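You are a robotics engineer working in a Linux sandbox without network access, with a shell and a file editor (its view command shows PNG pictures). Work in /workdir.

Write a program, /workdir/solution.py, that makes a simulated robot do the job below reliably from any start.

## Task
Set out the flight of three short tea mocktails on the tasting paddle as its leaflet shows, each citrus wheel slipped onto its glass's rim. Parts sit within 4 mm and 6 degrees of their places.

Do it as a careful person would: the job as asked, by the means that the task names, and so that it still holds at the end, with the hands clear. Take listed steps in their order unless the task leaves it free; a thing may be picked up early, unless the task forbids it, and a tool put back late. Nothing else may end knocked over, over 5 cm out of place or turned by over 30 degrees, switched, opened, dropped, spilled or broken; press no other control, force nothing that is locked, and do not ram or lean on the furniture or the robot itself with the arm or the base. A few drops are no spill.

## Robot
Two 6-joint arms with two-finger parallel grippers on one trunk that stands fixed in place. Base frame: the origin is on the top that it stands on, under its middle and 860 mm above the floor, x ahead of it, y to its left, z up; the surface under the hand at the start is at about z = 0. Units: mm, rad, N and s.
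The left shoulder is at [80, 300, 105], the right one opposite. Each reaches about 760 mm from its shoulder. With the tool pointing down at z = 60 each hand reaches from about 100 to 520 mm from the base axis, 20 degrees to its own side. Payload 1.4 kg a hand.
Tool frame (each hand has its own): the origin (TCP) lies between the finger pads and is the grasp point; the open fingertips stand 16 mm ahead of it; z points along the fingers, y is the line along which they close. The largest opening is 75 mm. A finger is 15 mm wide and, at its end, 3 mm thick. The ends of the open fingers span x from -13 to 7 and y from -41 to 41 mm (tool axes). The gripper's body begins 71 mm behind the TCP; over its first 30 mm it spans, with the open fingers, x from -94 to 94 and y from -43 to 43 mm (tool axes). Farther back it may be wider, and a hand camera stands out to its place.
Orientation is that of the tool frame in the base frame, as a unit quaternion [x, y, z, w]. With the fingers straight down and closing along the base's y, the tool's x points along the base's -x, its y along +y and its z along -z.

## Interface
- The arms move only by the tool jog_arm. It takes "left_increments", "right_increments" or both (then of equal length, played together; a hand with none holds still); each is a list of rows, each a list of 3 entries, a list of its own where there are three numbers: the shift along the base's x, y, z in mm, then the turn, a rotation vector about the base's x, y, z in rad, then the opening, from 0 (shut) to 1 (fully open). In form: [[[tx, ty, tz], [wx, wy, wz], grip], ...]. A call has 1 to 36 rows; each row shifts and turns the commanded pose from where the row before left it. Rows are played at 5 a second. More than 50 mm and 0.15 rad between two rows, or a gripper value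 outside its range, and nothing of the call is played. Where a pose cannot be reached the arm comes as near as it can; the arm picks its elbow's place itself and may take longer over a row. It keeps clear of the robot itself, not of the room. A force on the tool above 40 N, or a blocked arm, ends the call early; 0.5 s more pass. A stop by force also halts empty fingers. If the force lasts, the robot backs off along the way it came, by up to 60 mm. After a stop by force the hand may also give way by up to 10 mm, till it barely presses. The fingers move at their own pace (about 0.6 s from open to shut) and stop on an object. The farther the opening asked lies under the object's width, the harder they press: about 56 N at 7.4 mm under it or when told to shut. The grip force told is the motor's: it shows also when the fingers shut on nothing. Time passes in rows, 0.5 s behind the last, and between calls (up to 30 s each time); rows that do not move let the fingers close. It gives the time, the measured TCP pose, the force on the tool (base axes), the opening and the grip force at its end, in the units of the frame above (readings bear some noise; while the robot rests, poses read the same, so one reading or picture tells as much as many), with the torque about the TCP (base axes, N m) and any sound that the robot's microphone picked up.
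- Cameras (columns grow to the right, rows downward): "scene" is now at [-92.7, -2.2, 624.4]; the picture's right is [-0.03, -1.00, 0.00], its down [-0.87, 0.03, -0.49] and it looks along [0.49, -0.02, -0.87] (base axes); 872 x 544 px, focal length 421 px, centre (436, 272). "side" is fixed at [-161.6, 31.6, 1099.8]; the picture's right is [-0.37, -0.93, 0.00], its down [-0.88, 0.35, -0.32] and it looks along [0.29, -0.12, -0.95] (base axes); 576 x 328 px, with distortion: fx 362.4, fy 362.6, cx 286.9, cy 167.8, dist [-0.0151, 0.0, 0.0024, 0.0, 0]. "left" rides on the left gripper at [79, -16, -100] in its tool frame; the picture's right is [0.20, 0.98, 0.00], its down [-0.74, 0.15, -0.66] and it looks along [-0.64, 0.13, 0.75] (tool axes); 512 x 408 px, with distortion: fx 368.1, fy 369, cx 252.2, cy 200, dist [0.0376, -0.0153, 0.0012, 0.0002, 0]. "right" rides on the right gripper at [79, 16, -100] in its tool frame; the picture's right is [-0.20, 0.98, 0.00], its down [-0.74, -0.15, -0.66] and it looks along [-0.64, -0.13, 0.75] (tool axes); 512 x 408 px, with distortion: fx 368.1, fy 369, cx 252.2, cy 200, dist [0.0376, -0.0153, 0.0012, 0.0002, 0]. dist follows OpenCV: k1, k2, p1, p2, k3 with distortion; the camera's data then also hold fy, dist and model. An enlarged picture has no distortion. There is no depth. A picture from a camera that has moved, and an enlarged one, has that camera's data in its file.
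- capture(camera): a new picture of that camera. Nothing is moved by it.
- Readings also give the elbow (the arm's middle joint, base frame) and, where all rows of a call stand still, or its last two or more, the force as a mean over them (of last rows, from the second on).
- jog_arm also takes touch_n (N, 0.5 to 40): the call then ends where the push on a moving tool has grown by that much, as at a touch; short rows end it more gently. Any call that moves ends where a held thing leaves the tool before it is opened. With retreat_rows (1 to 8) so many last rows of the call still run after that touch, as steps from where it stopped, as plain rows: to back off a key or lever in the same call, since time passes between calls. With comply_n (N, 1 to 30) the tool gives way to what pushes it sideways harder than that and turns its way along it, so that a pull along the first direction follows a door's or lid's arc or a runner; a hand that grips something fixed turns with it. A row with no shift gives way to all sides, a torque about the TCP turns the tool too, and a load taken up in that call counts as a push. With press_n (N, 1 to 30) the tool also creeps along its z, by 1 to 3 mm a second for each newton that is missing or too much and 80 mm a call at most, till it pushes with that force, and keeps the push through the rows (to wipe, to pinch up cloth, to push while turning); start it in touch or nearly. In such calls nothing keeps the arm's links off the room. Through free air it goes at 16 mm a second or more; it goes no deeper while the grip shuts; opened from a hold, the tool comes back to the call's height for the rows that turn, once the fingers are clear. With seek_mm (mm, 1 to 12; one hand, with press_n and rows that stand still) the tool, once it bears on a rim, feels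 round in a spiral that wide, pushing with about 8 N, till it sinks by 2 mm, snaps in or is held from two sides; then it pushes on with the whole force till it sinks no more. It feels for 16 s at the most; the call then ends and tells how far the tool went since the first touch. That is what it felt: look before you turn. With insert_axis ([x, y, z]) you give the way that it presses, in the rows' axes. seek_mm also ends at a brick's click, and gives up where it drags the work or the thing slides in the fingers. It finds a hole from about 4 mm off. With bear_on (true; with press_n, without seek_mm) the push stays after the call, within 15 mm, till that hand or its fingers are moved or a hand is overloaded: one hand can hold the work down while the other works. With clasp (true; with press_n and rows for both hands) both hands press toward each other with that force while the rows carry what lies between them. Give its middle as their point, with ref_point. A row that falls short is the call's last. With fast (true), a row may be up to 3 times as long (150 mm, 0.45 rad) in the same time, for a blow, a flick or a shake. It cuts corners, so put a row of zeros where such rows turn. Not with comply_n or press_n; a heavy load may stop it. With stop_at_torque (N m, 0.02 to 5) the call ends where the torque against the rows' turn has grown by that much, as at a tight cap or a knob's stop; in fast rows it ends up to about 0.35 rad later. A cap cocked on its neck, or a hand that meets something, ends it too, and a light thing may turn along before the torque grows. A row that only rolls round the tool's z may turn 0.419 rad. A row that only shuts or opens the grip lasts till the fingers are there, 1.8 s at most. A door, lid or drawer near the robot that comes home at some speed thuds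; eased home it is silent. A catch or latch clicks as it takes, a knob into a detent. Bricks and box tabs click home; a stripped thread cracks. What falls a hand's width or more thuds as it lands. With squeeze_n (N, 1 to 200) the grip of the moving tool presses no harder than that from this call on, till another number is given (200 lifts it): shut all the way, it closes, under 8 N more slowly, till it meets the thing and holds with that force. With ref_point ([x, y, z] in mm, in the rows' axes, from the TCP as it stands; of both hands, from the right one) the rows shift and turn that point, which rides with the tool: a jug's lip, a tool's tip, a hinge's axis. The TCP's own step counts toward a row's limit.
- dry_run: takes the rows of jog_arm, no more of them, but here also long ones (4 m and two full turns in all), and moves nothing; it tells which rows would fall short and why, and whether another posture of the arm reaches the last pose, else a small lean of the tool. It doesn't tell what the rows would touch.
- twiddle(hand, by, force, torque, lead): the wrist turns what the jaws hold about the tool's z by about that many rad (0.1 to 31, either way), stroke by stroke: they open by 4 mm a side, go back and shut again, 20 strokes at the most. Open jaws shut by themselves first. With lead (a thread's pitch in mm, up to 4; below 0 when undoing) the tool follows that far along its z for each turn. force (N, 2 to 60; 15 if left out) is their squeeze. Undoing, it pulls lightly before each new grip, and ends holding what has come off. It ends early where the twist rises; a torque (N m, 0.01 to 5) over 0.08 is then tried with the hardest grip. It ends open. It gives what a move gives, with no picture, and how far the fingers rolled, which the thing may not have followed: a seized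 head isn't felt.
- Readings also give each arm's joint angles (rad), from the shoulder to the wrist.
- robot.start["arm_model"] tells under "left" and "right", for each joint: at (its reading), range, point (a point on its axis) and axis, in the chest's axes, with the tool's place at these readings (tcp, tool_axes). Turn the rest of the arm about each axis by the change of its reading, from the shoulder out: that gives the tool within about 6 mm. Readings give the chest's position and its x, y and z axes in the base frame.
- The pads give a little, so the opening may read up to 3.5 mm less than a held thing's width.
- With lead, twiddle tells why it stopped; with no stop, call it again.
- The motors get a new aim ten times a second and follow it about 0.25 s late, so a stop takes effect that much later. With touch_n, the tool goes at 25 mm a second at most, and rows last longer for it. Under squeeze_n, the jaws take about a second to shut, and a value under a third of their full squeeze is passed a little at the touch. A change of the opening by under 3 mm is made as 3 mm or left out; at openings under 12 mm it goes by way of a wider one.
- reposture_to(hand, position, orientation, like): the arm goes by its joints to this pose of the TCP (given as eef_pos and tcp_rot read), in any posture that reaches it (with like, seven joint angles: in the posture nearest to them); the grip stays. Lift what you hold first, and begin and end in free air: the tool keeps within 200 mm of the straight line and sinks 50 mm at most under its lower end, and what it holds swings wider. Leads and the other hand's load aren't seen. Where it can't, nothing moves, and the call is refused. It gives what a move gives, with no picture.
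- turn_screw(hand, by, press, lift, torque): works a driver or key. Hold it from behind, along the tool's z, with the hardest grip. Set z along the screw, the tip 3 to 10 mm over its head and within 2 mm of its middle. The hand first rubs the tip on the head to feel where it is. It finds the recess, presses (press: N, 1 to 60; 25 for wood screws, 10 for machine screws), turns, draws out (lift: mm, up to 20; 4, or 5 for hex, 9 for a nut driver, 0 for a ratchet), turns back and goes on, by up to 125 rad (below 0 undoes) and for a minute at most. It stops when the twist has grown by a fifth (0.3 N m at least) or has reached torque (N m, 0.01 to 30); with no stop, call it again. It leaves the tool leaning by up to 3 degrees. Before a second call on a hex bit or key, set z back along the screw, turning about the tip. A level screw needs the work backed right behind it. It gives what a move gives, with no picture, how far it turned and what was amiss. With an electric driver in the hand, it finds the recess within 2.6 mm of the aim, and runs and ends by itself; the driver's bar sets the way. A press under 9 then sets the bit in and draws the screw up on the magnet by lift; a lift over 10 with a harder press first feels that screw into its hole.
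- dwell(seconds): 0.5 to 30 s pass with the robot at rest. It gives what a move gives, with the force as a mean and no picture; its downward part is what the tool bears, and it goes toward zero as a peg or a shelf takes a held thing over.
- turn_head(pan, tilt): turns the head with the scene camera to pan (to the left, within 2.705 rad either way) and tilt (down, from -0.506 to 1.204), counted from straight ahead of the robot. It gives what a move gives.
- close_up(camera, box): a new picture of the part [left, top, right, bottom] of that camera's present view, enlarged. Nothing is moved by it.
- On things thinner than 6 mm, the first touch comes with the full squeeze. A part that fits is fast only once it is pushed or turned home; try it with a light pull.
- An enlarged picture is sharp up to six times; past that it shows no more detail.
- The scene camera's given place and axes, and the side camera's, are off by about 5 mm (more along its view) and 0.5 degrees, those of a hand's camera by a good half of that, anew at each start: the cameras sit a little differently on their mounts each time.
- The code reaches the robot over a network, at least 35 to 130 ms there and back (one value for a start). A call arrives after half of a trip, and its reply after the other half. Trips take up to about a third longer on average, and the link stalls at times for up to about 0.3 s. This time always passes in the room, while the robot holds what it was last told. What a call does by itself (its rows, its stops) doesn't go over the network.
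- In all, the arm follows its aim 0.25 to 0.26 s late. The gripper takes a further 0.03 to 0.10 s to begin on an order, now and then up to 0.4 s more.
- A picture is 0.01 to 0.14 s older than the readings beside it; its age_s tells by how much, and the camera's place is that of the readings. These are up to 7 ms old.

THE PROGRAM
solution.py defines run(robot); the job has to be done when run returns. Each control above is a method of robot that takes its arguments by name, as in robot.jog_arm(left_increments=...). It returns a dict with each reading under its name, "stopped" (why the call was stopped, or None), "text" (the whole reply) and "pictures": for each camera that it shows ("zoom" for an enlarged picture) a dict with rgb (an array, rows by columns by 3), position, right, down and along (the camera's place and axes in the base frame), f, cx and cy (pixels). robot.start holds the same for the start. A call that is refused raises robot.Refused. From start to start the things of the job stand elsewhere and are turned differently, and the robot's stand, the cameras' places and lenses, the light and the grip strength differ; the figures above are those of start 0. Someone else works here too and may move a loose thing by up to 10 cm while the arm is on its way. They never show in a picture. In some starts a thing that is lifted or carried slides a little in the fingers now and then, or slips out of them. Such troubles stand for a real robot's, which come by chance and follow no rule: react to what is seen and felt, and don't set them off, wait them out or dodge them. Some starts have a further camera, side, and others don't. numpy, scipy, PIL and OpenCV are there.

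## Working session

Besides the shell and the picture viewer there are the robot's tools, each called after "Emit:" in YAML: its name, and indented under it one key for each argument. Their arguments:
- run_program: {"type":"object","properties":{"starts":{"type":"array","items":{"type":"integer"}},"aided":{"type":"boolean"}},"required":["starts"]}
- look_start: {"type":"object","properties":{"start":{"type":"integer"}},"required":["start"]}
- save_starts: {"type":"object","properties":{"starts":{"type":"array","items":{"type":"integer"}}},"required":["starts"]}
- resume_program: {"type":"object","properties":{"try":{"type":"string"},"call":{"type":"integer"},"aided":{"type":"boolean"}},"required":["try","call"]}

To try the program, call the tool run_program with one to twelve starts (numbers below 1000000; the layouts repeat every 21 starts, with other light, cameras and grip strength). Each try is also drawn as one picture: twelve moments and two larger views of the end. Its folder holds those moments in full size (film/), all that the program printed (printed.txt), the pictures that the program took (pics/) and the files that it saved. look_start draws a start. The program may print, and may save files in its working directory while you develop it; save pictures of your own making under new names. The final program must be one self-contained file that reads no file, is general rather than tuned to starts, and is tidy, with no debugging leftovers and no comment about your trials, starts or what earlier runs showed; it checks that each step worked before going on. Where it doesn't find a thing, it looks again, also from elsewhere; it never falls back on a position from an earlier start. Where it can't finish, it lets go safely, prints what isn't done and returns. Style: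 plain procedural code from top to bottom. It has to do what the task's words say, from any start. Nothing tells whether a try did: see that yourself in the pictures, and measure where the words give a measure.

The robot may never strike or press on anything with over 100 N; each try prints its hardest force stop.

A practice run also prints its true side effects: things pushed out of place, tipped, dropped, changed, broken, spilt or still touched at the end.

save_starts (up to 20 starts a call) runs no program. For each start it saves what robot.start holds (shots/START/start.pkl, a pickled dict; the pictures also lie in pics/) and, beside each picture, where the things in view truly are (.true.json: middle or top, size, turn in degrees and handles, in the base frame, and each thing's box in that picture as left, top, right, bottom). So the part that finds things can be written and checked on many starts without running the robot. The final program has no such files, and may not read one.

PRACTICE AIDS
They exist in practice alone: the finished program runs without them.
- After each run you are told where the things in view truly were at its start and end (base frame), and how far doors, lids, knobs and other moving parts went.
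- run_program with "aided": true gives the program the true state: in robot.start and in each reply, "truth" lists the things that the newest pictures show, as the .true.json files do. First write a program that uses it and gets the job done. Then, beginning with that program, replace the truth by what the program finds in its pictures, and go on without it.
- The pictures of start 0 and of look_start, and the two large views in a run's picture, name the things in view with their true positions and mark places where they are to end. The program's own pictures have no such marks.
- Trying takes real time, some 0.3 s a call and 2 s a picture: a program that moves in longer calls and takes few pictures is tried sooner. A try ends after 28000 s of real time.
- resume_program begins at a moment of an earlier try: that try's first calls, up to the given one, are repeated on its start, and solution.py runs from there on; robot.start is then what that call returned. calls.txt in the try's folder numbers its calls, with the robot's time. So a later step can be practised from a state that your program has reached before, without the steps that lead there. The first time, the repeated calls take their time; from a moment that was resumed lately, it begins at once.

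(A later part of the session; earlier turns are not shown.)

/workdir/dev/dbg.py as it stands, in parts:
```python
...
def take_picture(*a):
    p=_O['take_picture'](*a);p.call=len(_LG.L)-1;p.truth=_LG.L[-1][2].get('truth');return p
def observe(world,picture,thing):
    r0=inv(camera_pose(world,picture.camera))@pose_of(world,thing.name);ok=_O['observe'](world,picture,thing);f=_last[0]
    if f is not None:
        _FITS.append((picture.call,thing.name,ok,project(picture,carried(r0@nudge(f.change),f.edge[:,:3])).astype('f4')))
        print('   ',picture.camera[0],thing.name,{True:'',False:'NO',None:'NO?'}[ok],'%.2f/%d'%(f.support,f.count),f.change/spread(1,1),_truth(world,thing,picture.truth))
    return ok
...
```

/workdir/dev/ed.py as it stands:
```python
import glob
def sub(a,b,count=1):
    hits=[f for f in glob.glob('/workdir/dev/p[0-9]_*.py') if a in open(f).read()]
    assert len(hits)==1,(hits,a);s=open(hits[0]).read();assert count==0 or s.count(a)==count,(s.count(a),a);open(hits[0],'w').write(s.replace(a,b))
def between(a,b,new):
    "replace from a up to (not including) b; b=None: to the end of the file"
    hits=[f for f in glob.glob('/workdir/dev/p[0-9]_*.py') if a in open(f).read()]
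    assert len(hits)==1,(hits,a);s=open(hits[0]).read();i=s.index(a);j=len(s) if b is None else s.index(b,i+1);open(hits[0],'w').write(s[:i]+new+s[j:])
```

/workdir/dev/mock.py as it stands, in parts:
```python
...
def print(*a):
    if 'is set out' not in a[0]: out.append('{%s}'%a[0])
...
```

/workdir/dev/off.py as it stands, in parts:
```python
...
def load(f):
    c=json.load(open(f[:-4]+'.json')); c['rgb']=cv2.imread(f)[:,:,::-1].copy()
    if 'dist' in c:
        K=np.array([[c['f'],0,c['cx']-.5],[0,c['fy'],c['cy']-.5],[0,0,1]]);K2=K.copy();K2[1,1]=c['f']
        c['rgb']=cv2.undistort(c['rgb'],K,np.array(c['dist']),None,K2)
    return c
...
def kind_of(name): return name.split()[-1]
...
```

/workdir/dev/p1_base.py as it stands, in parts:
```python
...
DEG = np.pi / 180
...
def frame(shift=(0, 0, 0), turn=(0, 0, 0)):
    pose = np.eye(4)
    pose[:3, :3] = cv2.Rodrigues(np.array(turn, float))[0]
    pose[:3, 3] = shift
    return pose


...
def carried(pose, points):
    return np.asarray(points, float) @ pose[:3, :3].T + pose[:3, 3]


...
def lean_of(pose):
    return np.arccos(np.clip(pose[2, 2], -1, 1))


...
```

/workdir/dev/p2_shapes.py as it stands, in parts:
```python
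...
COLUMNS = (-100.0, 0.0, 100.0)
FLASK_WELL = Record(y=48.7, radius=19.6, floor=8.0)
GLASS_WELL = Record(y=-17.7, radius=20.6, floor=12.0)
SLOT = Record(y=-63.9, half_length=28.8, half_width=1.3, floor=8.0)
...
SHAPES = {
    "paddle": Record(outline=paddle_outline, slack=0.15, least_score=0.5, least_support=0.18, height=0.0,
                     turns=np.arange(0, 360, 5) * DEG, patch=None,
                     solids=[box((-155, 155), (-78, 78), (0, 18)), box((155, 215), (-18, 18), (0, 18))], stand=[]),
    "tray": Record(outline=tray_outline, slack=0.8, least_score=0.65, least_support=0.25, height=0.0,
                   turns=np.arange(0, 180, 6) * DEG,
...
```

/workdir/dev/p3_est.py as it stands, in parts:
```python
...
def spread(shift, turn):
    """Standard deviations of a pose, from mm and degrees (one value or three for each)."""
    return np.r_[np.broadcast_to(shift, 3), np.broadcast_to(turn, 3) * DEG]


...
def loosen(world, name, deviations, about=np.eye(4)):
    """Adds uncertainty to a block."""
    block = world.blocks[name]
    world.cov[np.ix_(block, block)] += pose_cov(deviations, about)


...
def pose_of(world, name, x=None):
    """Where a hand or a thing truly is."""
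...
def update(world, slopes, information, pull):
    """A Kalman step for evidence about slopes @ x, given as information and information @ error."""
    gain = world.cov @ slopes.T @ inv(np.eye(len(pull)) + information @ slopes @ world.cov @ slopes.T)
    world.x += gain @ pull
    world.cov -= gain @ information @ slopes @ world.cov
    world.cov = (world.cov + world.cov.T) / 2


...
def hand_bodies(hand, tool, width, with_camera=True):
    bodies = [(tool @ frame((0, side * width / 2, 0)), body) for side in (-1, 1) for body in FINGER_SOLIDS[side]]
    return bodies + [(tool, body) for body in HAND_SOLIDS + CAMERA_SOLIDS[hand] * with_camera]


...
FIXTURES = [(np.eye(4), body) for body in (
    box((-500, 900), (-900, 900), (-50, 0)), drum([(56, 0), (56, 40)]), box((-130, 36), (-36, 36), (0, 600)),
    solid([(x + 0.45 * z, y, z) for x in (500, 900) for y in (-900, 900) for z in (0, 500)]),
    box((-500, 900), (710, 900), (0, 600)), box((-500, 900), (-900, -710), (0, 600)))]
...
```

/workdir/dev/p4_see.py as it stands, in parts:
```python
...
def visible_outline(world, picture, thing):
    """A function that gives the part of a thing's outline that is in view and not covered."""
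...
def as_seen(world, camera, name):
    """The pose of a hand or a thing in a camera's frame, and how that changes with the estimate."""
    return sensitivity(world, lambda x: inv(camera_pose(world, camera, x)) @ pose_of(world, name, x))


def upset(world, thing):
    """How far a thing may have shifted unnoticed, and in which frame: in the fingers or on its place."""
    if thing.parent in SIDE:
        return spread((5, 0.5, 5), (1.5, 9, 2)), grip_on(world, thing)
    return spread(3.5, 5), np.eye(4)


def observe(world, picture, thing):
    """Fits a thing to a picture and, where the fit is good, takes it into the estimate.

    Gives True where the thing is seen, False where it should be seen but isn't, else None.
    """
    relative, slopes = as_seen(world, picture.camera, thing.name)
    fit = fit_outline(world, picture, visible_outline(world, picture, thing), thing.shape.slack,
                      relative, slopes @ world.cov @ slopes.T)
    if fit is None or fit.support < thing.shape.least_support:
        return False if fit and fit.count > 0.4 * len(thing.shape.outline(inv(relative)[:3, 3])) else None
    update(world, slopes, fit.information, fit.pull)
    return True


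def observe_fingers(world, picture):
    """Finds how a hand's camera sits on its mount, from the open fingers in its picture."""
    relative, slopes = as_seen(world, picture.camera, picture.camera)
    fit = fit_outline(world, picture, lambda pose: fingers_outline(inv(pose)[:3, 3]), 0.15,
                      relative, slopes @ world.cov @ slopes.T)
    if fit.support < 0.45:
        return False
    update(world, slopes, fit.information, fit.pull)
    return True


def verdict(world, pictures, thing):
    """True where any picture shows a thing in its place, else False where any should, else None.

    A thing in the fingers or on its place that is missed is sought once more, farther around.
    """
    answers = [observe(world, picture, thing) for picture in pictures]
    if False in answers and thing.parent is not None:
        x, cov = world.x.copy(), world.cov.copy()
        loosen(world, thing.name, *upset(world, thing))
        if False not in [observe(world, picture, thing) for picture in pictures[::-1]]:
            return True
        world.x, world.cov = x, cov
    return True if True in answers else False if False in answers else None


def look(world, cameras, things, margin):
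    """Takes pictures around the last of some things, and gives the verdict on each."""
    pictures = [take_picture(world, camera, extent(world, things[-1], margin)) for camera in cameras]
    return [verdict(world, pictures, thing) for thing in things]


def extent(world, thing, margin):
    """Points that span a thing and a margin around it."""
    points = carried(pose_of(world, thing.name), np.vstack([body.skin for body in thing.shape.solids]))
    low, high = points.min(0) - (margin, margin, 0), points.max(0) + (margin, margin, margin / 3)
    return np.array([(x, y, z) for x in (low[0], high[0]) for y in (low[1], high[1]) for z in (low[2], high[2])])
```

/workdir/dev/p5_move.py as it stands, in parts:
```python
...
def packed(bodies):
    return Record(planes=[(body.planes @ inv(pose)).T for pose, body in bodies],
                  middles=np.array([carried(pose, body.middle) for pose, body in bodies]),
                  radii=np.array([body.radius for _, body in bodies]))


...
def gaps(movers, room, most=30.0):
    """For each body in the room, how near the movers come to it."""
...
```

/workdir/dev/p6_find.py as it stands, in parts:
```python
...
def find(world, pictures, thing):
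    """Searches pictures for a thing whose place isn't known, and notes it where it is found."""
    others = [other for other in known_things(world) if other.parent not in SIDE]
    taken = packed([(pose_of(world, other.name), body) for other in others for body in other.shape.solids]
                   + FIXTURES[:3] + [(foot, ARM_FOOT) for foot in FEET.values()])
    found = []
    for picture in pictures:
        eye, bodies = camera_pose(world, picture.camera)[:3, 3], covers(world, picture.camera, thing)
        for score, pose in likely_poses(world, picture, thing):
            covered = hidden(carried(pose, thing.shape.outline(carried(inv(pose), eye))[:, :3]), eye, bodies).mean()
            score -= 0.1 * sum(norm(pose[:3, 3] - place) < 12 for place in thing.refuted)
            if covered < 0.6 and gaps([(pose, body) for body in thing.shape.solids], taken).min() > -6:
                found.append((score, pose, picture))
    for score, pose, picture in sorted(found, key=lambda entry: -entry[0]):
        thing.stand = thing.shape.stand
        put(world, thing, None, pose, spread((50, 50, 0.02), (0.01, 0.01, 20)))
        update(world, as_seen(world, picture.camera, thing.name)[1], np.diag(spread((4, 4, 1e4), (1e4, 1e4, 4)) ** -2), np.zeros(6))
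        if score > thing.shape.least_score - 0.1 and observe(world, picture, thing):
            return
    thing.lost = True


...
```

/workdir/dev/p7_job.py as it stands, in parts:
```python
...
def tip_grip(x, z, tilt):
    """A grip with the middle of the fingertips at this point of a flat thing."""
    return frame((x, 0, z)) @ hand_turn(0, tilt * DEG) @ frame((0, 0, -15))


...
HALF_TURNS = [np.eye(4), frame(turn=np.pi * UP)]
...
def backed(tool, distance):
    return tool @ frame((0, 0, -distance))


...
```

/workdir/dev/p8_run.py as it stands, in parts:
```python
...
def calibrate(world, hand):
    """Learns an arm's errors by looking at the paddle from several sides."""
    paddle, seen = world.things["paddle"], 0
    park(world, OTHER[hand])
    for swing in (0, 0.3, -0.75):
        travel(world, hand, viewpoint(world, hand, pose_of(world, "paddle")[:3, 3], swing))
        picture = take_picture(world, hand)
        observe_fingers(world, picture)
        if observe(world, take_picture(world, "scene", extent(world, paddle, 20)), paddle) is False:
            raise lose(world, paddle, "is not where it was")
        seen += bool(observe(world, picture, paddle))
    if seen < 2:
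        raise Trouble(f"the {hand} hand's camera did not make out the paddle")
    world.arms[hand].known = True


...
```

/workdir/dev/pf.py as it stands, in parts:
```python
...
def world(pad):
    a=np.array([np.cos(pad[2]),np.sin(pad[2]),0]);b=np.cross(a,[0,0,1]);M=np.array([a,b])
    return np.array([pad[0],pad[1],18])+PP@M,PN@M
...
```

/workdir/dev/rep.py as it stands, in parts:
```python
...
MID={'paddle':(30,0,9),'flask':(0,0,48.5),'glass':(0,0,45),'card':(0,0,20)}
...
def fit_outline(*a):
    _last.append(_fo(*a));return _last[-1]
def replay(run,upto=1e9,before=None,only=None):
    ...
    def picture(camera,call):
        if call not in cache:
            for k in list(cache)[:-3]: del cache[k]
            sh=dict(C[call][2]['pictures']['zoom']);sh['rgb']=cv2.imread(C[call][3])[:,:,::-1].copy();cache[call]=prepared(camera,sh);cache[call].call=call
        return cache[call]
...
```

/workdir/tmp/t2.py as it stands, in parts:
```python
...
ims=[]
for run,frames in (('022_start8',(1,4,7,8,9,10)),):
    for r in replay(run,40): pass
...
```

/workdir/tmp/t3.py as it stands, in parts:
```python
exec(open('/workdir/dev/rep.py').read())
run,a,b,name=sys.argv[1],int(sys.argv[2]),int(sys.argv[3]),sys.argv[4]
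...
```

```bash
cd /workdir && cat dev/off.py && cp -r dev bak_ctx7_dev && PYTHONPATH=dev python3 - <<'E'
from ed import *
between('def observe(world, picture, thing):','def observe_fingers','''def observe(world, picture, thing):
    """Fits a thing to a picture and, where the fit is good, takes it into the estimate.

    Gives the share of its outline that lies on edges; not a number where too little is in view to tell.
    """
    relative, slopes = as_seen(world, picture.camera, thing.name)
    fit = fit_outline(world, picture, visible_outline(world, picture, thing), thing.shape.slack,
                      relative, slopes @ world.cov @ slopes.T)
    if fit and fit.support >= thing.shape.least_support:
        update(world, slopes, fit.information, fit.pull)
    elif not fit or fit.count < 0.4 * len(thing.shape.outline(inv(relative)[:3, 3])):
        return np.nan
    return fit.support


''')
between('def verdict(world, pictures, thing):','def look(','''def verdict(world, pictures, thing):
    """True where any picture shows a thing in its place, else False where any should, else None.

    A thing in the fingers or on its place is also sought farther around, which counts where it fits clearly better.
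    """
    x, cov = world.x.copy(), world.cov.copy()
    supports = np.array([observe(world, picture, thing) for picture in pictures])
    for order in (1, -1)[:len(pictures)] if thing.parent else ():
        kept, world.x, world.cov = (world.x, world.cov), x.copy(), cov.copy()
        loosen(world, thing.name, *upset(world, thing))
        again = np.array([observe(world, picture, thing) for picture in pictures[::order]])[::order]
        if np.nansum(again - supports) > CLEARLY_BETTER:
            supports = again
        else:
            world.x, world.cov = kept
    return None if np.isnan(supports).all() else bool(np.nanmax(supports) >= thing.shape.least_support)


''')
sub('def upset(world, thing):','CLEARLY_BETTER = 0.15\n\n\ndef upset(world, thing):')
sub('and observe(world, picture, thing):','and verdict(world, [picture], thing):')
sub('if observe(world, take_picture(world, "scene", extent(world, paddle, 20)), paddle) is False:','if look(world, ["scene"], [paddle], 20)[0] is False:')
sub('seen += bool(observe(world, picture, paddle))','seen += bool(verdict(world, [picture], paddle))')
E
cat > tmp/v1.py <<'E'
"tight against wide fits, for held and placed things"
exec(open('/workdir/dev/rep.py').read())
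REC=[]
def err_of(w,pics,th):
    P=pose_of(w,th.name);c=carried(P,MID.get(th.kind,(0,0,0)));TT=w.C[pics[-1].call][2].get('truth') or []
    T=[t for t in TT if kind_of(t['name'])==th.kind];t=min(T,key=lambda t:norm(c-t['centre']))
    pad=[t for t in TT if 'paddle' in t['name']];g=carried(pose_of(w,'paddle'),MID['paddle'])-pad[0]['centre'] if pad else 0
    return np.r_[c-t['centre']-g,t['tilt'],lean_of(P)/DEG,w.x[w.blocks[th.name]]/spread(1,1)]
def verdict(world,pictures,thing):
    x,cov=world.x.copy(),world.cov.copy()
    s=np.array([observe(world,p,thing) for p in pictures])
    if thing.parent:
        rec=dict(call=pictures[-1].call,name=thing.name,kind=thing.kind,parent=thing.parent,cams=[p.camera[0] for p in pictures],s=[s],e=[err_of(world,pictures,thing)],sd=np.sqrt(np.diag(cov))[world.blocks[thing.name]])
        for order in (1,-1)[:len(pictures)]:
            kept,world.x,world.cov=(world.x,world.cov),x.copy(),cov.copy()
            loosen(world,thing.name,*upset(world,thing))
            a=np.array([observe(world,p,thing) for p in pictures[::order]])[::order]
            rec['s'].append(a);rec['e'].append(err_of(world,pictures,thing))
            if np.nansum(a-s)>.15: s=a
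            else: world.x,world.cov=kept
        REC.append(rec)
    return True
for s in sys.argv[1:]:
    REC.clear();t0=time.time()
    for r in replay('022_start'+s): pass
    pickle.dump(REC,open('/workdir/tmp/v1_%s.pkl'%s,'wb'));print(s,len(REC),time.time()-t0,flush=True)
E
export OMP_NUM_THREADS=1 OPENBLAS_NUM_THREADS=1
(nohup python3 tmp/v1.py 0 1 2 3 4 5 > tmp/v1a.txt 2>&1 &) ; (nohup python3 tmp/v1.py 6 7 9 10 8 11 > tmp/v1b.txt 2>&1 &); sleep 5; cat tmp/v1a.txt
```

```text
"offline helpers: exec the program parts into this namespace"
import glob,json,pickle,os,sys,time
for _f in sorted(glob.glob('/workdir/dev/p[0-9]_*.py')): exec(compile(open(_f).read(),_f,'exec'))
np.set_printoptions(suppress=True,linewidth=220,precision=2)
def load(f):
    c=json.load(open(f[:-4]+'.json')); c['rgb']=cv2.imread(f)[:,:,::-1].copy()
    if 'dist' in c:
        K=np.array([[c['f'],0,c['cx']-.5],[0,c['fy'],c['cy']-.5],[0,0,1]]);K2=K.copy();K2[1,1]=c['f']
        c['rgb']=cv2.undistort(c['rgb'],K,np.array(c['dist']),None,K2)
    return c
def calls(run):
    L=pickle.load(open(run+'/log.pkl','rb'));fs=[f for f in sorted(glob.glob(run+'/pics/*.png'),key=lambda f:int(os.path.basename(f).split('_')[0])) if '/000_' not in f];k=0;out=[]
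    for i,(n,a,r) in enumerate(L):
        f=None
        if i and r.get('pictures'): f=fs[k];k+=1
        out.append((n,a,r,f))
    for cam in out[0][2]['pictures']: out[0][2]['pictures'][cam]['rgb']=np.zeros((544,872,3) if cam=='scene' else (408,512,3),'u1')
    return out
def kind_of(name): return name.split()[-1]
def true_pose(t):
    k=kind_of(t['name']);T=frame(t['centre'],t['yaw']*DEG*UP)
    return T@frame({'paddle':(-30,0,-9),'flask':(0,0,-48.5),'glass':(0,0,-45),'card':(0,0,-20),'wheel':(0,0,-0.3)}.get(k,(0,0,0)))
def overlay(pic,edge,rel,im=None,col=(0,255,0),s=1):
    im=cv2.resize(pic.rgb,None,fx=s,fy=s,interpolation=cv2.INTER_CUBIC) if im is None else im
    for u in project(pic,carried(rel,edge[:,:3]))*s-.5: cv2.circle(im,(int(u[0]*16),int(u[1]*16)),13,col,-1,16,4)
    return im
def save(f,im): cv2.imwrite(f,np.ascontiguousarray(im[:,:,::-1]))
def tile(ims,cols,w=None):
    if w: ims=[cv2.resize(i,(w,i.shape[0]*w//i.shape[1]),interpolation=cv2.INTER_AREA) for i in ims]
    h=max(i.shape[0] for i in ims);W=max(i.shape[1] for i in ims);ims=[cv2.copyMakeBorder(i,0,h-i.shape[0],0,W-i.shape[1],0) for i in ims]
    while len(ims)%cols: ims.append(ims[0]*0)
    return np.vstack([np.hstack(ims[i:i+cols]) for i in range(0,len(ims),cols)])
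class Replayer:
    "stands in for the robot in new_world"
    def __init__(s,start,scene=None): s.start=start;s.scene=scene or start
    def turn_head(s,**k): pass
    def capture(s,**k): return s.scene
def truth_pose(t):
    P=true_pose(t);return frame(P[:3,3]) if kind_of(t['name']) in('glass','ball','flask') else P
def match_truth(w,T):
    "name of the program's thing -> truth entry"
    out={};left=[t for t in T if kind_of(t['name']) in SHAPES]
    for th in w.things.values():
        c=[t for t in left if kind_of(t['name'])==th.kind and (th.kind not in('flask','wheel','card') or t['name'].startswith(th.colour))]
        if c: out[th.name]=c[0];left=[t for t in left if t is not c[0]]
    return out
def shot_truth(s):
    T=[]
    for f in sorted(glob.glob(f'/workdir/shots/{s}/pics/*.true.json')):
        for t in json.load(open(f))['things']:
            if not any(t['name']==u['name'] and t['centre']==u['centre'] for u in T): T.append(t)
    return T
```

```bash
cd /workdir && grep -n "left the tool" -r runs/022_start1/log.txt runs/022_start1/calls.txt | head; python3 - <<'E'
import pickle,numpy as np
np.set_printoptions(suppress=True,precision=1,linewidth=200)
L=pickle.load(open('/workdir/runs/022_start1/log.pkl','rb'))
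i=[i for i,l in enumerate(L) if l[2].get('stopped')][0]
for j in range(i-12,i+4):
    n,k,r=L[j]
    fl=[t for t in r.get('truth',[]) if 'flask' in t['name']]
    h='left' if 'left_increments' in k else 'right'
    print(j,n,len(k.get(h+'_increments',[])),r.get('t'),r.get(h+'_eef_pos'),r.get(h+'_width'),r.get(h+'_grasp_force'),[(t['name'][:3],t['centre'],t['tilt']) for t in fl if t['centre'][2]!=48.5][:3])
print(L[i][2]['text'][:1500])
E
```

```text
runs/022_start1/log.txt:195:[149] Trying again: the right arm was stopped: stopped in row 6 (right hand): the held thing left the tool; the commanded pose is now the measured one.
137 jog_arm 1 218.2 [388.6, 5.5, 51.3] 57.9 0.1 [('red', [384.0, 1.0, 57.0], 0), ('yel', [139.0, -449.0, 49.0], 0), ('gre', [459.0, -491.0, 49.0], 0)]
138 jog_arm 1 219.0 [389.0, 4.4, 47.1] 57.9 0.1 [('red', [384.0, 1.0, 57.0], 0), ('yel', [139.0, -449.0, 49.0], 0), ('gre', [459.0, -491.0, 49.0], 0)]
139 jog_arm 1 219.8 [389.9, 5.6, 44.1] 57.9 0.0 [('red', [384.0, 1.0, 57.0], 0), ('yel', [139.0, -449.0, 49.0], 0), ('gre', [459.0, -491.0, 49.0], 0)]
140 jog_arm 6 222.6 [389.0, 7.2, 44.6] 37.2 27.6 [('red', [384.0, 2.0, 57.0], 1), ('yel', [139.0, -449.0, 49.0], 0), ('gre', [459.0, -491.0, 49.0], 0)]
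141 jog_arm 1 223.3 [390.1, 7.4, 47.0] 37.2 27.1 [('red', [385.0, 2.0, 59.0], 2), ('yel', [139.0, -449.0, 49.0], 0), ('gre', [459.0, -491.0, 49.0], 0)]
142 jog_arm 1 224.3 [390.8, 6.4, 49.6] 37.2 27.5 [('red', [385.0, 2.0, 61.0], 2), ('yel', [139.0, -449.0, 49.0], 0), ('gre', [459.0, -491.0, 49.0], 0)]
143 jog_arm 1 225.1 [390.3, 6.9, 50.5] 37.2 27.0 [('red', [385.0, 2.0, 62.0], 2), ('yel', [139.0, -449.0, 49.0], 0), ('gre', [459.0, -491.0, 49.0], 0)]
144 jog_arm 1 225.8 [389.2, 7.1, 51.7] 37.2 27.3 [('red', [384.0, 1.0, 62.0], 2), ('yel', [139.0, -449.0, 49.0], 0), ('gre', [459.0, -491.0, 49.0], 0)]
145 jog_arm 1 226.6 [388.8, 6.8, 56.4] 37.2 27.6 [('red', [384.0, 1.0, 67.0], 2), ('yel', [139.0, -449.0, 49.0], 0), ('gre', [459.0, -491.0, 49.0], 0)]
146 jog_arm 1 227.4 [388.4, 6.9, 58.5] 37.2 27.0 [('red', [384.0, 1.0, 69.0], 2), ('yel', [139.0, -449.0, 49.0], 0), ('gre', [459.0, -491.0, 49.0], 0)]
147 jog_arm 4 228.8 [388.2, 6.8, 58.8] 37.2 27.6 [('red', [383.0, 1.0, 70.0], 2), ('yel', [139.0, -449.0, 49.0], 0), ('gre', [459.0, -491.0, 49.0], 0)]
148 close_up 0 None None None None [('red', [383.0, 1.0, 70.0], 2), ('yel', [139.0, -449.0, 49.0], 0), ('gre', [459.0, -491.0, 49.0], 0)]
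149 jog_arm 15 232.2 [386.9, 4.7, 115.3] 0.0 30.8 [('red', [361.0, -47.0, 37.0], 90), ('yel', [139.0, -449.0, 49.0], 0), ('gre', [459.0, -491.0, 49.0], 0)]
150 jog_arm 4 233.5 [386.9, 4.7, 115.4] 0.0 30.6 [('red', [361.0, -47.0, 37.0], 90), ('yel', [139.0, -449.0, 49.0], 0), ('gre', [459.0, -491.0, 49.0], 0)]
151 close_up 0 None None None None [('red', [361.0, -47.0, 37.0], 90), ('yel', [139.0, -449.0, 49.0], 0), ('gre', [459.0, -491.0, 49.0], 0)]
152 jog_arm 1 234.7 [389.0, 5.6, 122.2] 0.0 30.4 [('red', [361.0, -47.0, 37.0], 90), ('yel', [139.0, -449.0, 49.0], 0), ('gre', [459.0, -491.0, 49.0], 0)]
t: 232.2
left_eef_pos: [-90.9, 513.7, 231.0]
left_tcp_rot: [0.863, -0.456, -0.19, -0.102]
left_ft_force: [-0.1, -0.6, -0.5]
left_torque: [0.01, -0.03, -0.01]
left_width: 75.0
left_grasp_force: 0.0
left_joint angles: [-2.19, -0.19, 0.0, 1.58, 1.318, 1.559, -0.017]
left_elbow: [77.0, 275.9, 364.0]
right_eef_pos: [386.9, 4.7, 115.3]
right_tcp_rot: [-0.185, 0.979, 0.019, 0.08]
right_ft_force: [-3.3, -3.5, -2.1]
right_torque: [0.0, 0.0, 0.01]
right_width: 0.0
right_grasp_force: 30.8
right_joint angles: [0.735, 0.791, 0.0, 0.745, 1.45, 1.621, 0.356]
right_elbow: [214.0, -161.0, 291.1]
right joints allow a turn about the tool's z of: [1.745, -2.443]
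chest position: [-0.1, 0.1, 105.1]
chest axes: [[1.0, 0.0, 0.0], [0.0, 1.0, 0.0], [0.0, 0.0, 1.0]]
head pan, tilt: [0.0, 1.068]
stopped in row 6 (right hand): the held thing left the tool; the commanded pose is now the measured one
```

```bash
cd /workdir && python3 dev/ends.py 022 card | cut -c1-150; cat tmp/v1a.txt tmp/v1b.txt
```

```text
# s/022_start0
card 0l41 True  rel [-0.3 -0.3 0.6]    pre  3 | [  0.2 -64.6  28. ] tilt  3 yaw   0 | end  3 | est [-1.2 0.4 -1.4 2.3 1.8 0.6] 
card 2r41 True  rel [-0.5 -0.3 0.7]    pre  2 | [ -0.7 -63.6  28. ] tilt  0 yaw   0 | end  0 | est [-0.7 0.6 0.7 1.3 -0.4 0.2] 
card 1r27 True  rel [-0.2 0.7 0.1]     pre  3 | [ -0.7 -65.1  28. ] tilt  6 yaw   0 | end  6 | est [-0.7 1.8 -2.3 5.6 -0.3 -0.1] 
# s/022_start1
# s/022_start2
card 0l41 True  rel [0.1 -0.1 0.5]     pre  1 | [  0.7 -63.5  28. ] tilt  0 yaw   0 | end  0 | est [0.8 -0.1 0.2 -0.1 0. 0.2] 
card 1r27 True  rel [0.1 -0. 0.6]      pre  4 | [ -0.3 -66.   28. ] tilt  4 yaw   0 | end  5 | est [-0.6 0.2 -0.5 3.7 -0.3 -0.1] 
card 2r41 True  rel [-0.4 -0.4 0.8]    pre  2 | [ -0.2 -65.5  28. ] tilt  0 yaw   0 | end  0 | est [0. -0.8 0.8 -0.6 -1. -0.4] 
# s/022_start3
card 0l41 True  rel [0.3 0.6 0.4]      pre  3 | [  0.2 -64.1  28. ] tilt  0 yaw   0 | end  0 | est [0.1 0.6 -0.4 0.6 0.6 0.2] 
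card 2r41 False rel [-0.6 0. 0.4]      pre  3 | [ -0.4 -66.   28. ] tilt  7 yaw   0 | end  0 | est [-0.7 0.2 -0. 6.1 -0.6 -0.2] 
card 2r41 True  rel [0.5 -0.2 0.4]     pre  2 | [  0.7 -64.1  28. ] tilt  0 yaw   0 | end  0 | est [0.5 -0.1 0.4 0.3 -0.1 -0.] 
card 1r27 True  rel [-0.1 1.2 1.]      pre  3 | [ -0.6 -65.   28. ] tilt  3 yaw   0 | end  3 | est [0.6 1.9 -1.9 2.5 -1.2 2.5] 
# s/022_start4
card 2l20 True  rel [-0. 0.2 0.2]      pre  4 | [  0.7 -65.2  28. ] tilt  4 yaw   0 | end  5 | est [-0.4 0.5 0.1 3.4 0.7 -1.8] 
card 0l41 True  rel [0.4 -0. 0.7]      pre  2 | [  0.2 -65.2  28. ] tilt  0 yaw   0 | end  0 | est [0.5 0.2 -0.9 -0.5 0.8 0.7] 
card 1r27 True  rel [0.7 0. -0.2]      pre  3 | [  1.4 -64.2  28. ] tilt  0 yaw   0 | end  0 | est [0.9 0.3 -0.4 0.1 0.2 -0.1] 
# s/022_start5
card 0l41 True  rel [-0.3 0.2 0.7]     pre  3 | [  0.3 -66.9  28. ] tilt  4 yaw   0 | end  4 | est [-0.6 0.8 -0.4 4.8 1.3 0.6] 
card 2l20 False rel [0.9 0.1 0.2]      pre  3 | [  0.5 -65.4  28. ] tilt  4 yaw   0 | end  0 | est [-0.4 -0.8 1.1 6. -0.1 4.5] 
card 2r41 True  rel [-0.7 0.6 0.3]     pre  2 | [ -0.5 -64.5  28. ] tilt  2 yaw   0 | end  0 | est [-0.7 0.7 0.2 2.1 -0.6 -0.7] 
card 1l27 True  rel [0.6 0.2 0.8]      pre  3 | [  2.4 -65.5  28. ] tilt  4 yaw   1 | end  4 | est [0.9 0.3 -0.3 3.2 -0.1 0.1] 
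# s/022_start6
card 0l41 False rel [0.2 -0.1 0.4]     pre  3 | [  0.2 -65.6  28. ] tilt  6 yaw   0 | end  0 | est [-1.7 1.4 -1.5 5.8 3.5 2.1] 
card 0l41 True  rel [-0.5 -0. 0.2]     pre  2 | [  0.  -63.6  28. ] tilt  0 yaw   0 | end  0 | est [0.4 0. -0.2 -0.2 -0.1 0.5] 
card 2r41 False rel [0.5 -0.2 -0.]     pre  3 | [  0.  -66.1  28. ] tilt  7 yaw   0 | end  0 | est [0.8 0.1 -0.1 5.7 -0.9 -0.5] 
card 2r41 True  rel [0.4 -0.1 0.3]     pre  2 | [ -0.1 -64.2  28. ] tilt  0 yaw   0 | end  0 | est [0.3 -0.3 0.3 -0.1 -0.6 -0.5] 
card 1r27 True  rel [0.5 -0.2 0.5]     pre  3 | [ -0.5 -64.9  28. ] tilt  4 yaw   0 | end  4 | est [-0.4 -0.4 -0. 2.9 -0.5 -0.2] 
# s/022_start7
card 2l20 True  rel [0.1 0. 1.3]       pre  3 | [  0.7 -65.2  28. ] tilt  3 yaw   0 | end  3 | est [0.2 0.5 -1.5 2.6 -0.7 -1.] 
card 0l41 True  rel [0.4 0.6 0.6]      pre  2 | [  1.2 -64.1  28. ] tilt  0 yaw   0 | end  0 | est [0.8 0.7 0.7 0.8 0.5 0.1] 
card 1r27 True  rel [1. -0.3 0.1]      pre  3 | [  1.5 -65.1  28. ] tilt  4 yaw   0 | end  4 | est [0.6 0.5 -1.6 2.9 -0.1 0.1] 
# s/022_start8
card 0r20 True  rel [0. 1.3 -0.8]      pre  5 | [  0.1 -64.3  28. ] tilt  5 yaw   0 | end  5 | est [0.1 -0.1 -0.4 3.9 0.2 0.1] 
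card 1r34 True  rel [0. -0.1 0.4]      pre  4 | [  0.1 -64.5  28. ] tilt  4 yaw   0 | end  4 | est [0.9 1.5 -0.8 3.4 -0.9 1.4] 
card 2r41 True  rel [0.7 -0.5 0.8]     pre  2 | [  0.1 -64.8  28. ] tilt  0 yaw   0 | end  0 | est [0.6 -0.4 1.1 0.2 -0.2 0.2] 
# s/022_start9
card 2r41 True  rel [-0.5 -0.4 0.8]    pre  3 | [ -0.7 -64.   28. ] tilt  4 yaw   0 | end  4 | est [-0.2 -0.5 0.2 2.6 -1.1 -0.9] 
card 0l41 True  rel [0.5 -0.1 0.2]     pre  3 | [  0.9 -64.2  28. ] tilt  0 yaw   1 | end  0 | est [0.6 0.6 -0. 0.5 0.9 1.] 
card 1r27 True  rel [-0.3 -0.1 0.]     pre  4 | [ -1.3 -65.3  28. ] tilt  4 yaw   0 | end  4 | est [-0.4 0.3 -0.3 3.8 -0.3 -0.2] 
# /022_start10
card 0l41 True  rel [0.3 0.3 0.8]      pre  2 | [  1. -64.  28.] tilt  0 yaw   0 | end  0 | est [-0.1 0.7 -0.2 0.6 1.8 1.2] 
card 2r41 True  rel [-0.3 -0.6 0.8]    pre  3 | [ -1. -64.  28.] tilt  0 yaw   0 | end  0 | est [-1. -0.1 1. 0.6 -0.6 -0.] 
card 1r27 True  rel [-0.1 0.9 -1.3]    pre  2 | [ -1. -64.  28.] tilt  0 yaw  -1 | end  0 | est [-0.5 1.1 -1.9 -0.6 0.4 -0.1] 
# /022_start11
```

```bash
cd /workdir && cat > tmp/c1.py <<'E'
exec(open('/workdir/dev/off.py').read())
names=[];B=[]
def add(n,P,k):
    for b in SHAPES[k].solids: B.append((P,b));names.append(n)
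add('paddle',np.eye(4),'paddle')
for i,x in enumerate(COLUMNS):
    add('flask%d'%i,frame((x,FLASK_WELL.y,8)),'flask');G=frame((x,GLASS_WELL.y,12));add('glass%d'%i,G,'glass');add('wheel%d'%i,G@frame((27,0,86.4),(0,13*DEG,0)),'wheel')
    if i!=1: add('card%d'%i,frame((x,SLOT.y,8)),'card')
B.append(FIXTURES[0]);names.append('table');room=packed(B)
for hand in ('left','right'):
  for ti,turn in enumerate(HALF_TURNS):
    for x in (-24,-22,-19,-10,0,19):
      for tilt in (0,10,20,27,34,41):
        out=[]
        for lean in (0,1,2,3):
            tool=frame((0,SLOT.y,8))@frame((0,-.4,0),(lean*DEG,0,0))@turn@tip_grip(x,32,tilt)
            g=np.min([gaps(hand_bodies(hand,backed(tool,d),7),room) for d in (0,15,30)],0);out.append('%5.1f %-6s'%(g.min(),names[g.argmin()]))
        if float(out[1][:5])>1: print(hand[0],ti,x,tilt,*out)
E
OMP_NUM_THREADS=1 python3 tmp/c1.py | head -70; cat tmp/v1a.txt tmp/v1b.txt
```

```text
l 0 -24 10   1.0 glass1   1.1 glass1   1.4 glass1   1.8 glass1
l 0 -22 10   0.3 glass1   1.5 glass1   1.4 glass1   1.8 glass1
l 0 -22 20   0.1 glass1   1.4 glass1   2.6 glass1   3.3 glass1
l 0 -19 20   0.1 glass1   1.4 glass1   2.9 glass1   3.5 glass1
l 0 -10 27   0.2 glass1   1.3 glass1   2.6 wheel0   3.6 glass1
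l 0 0 34   0.0 glass1   1.2 wheel0   2.4 glass1   2.7 glass1
l 1 -24 10   1.0 glass1   1.1 glass1   1.4 glass1   1.8 glass1
l 1 -24 20   0.1 glass1   1.4 glass1   2.6 glass1   4.0 glass1
l 1 -24 27   0.2 glass1   1.3 glass1   2.9 glass1   4.1 glass1
l 1 -22 10   0.3 glass1   1.5 glass1   1.4 glass1   1.8 glass1
l 1 -22 20   0.1 glass1   1.4 glass1   2.6 glass1   3.3 glass1
l 1 -19 20   0.1 glass1   1.4 glass1   2.9 glass1   3.5 glass1
l 1 -19 27   0.2 glass1   1.3 glass1   2.9 glass1   4.1 glass1
l 1 -19 34   1.3 glass1   2.4 glass2   2.3 glass2   1.8 glass2
l 1 -10 27   0.2 glass1   1.3 glass1   2.1 glass2   3.3 glass2
l 1 -10 34   0.0 glass1   1.3 glass1   2.6 glass1   4.0 glass1
l 1 -10 41   1.1 glass1   2.4 glass1   2.9 glass1   3.9 glass2
r 0 -24 10   1.0 glass1   1.1 glass1   1.4 glass1   1.8 glass1
r 0 -22 10   0.3 glass1   1.5 glass1   1.4 glass1   1.8 glass1
r 0 -22 20   0.1 glass1   1.4 glass1   2.6 glass1   3.3 glass1
r 0 -19 20   0.1 glass1   1.4 glass1   2.9 glass1   3.5 glass1
r 1 -24 10   1.0 glass1   1.1 glass1   1.4 glass1   1.8 glass1
r 1 -24 20   0.1 glass1   1.4 glass1   2.6 glass1   4.0 glass1
r 1 -24 27   0.2 glass1   1.3 glass1   2.9 glass1   4.1 glass1
r 1 -22 10   0.3 glass1   1.5 glass1   1.4 glass1   1.8 glass1
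r 1 -22 20   0.1 glass1   1.4 glass1   2.6 glass1   3.3 glass1
r 1 -19 20   0.1 glass1   1.4 glass1   2.9 glass1   3.5 glass1
r 1 -19 27   0.2 glass1   1.3 glass1   2.9 glass1   4.1 glass1
r 1 -19 34   1.3 glass1   2.4 glass2   2.3 glass2   1.8 glass2
r 1 -10 27   0.2 glass1   1.3 glass1   2.9 glass1   3.6 glass1
r 1 -10 34   0.0 glass1   1.3 glass1   2.6 glass1   4.0 glass1
r 1 -10 41   1.1 glass1   2.4 glass1   2.9 glass1   3.9 glass2
r 1 0 41   0.1 glass1   1.6 glass1   2.9 glass1   3.9 glass1
```

```bash
cd /workdir && sleep 240; cat tmp/v1a.txt tmp/v1b.txt
```

```text
0 113 104.98273301124573
1 24 49.692052602767944
2 117 105.56714034080505
3 127 112.22730135917664
6 147 133.67905521392822
7 126 118.54859948158264
9 116 101.94197797775269
```

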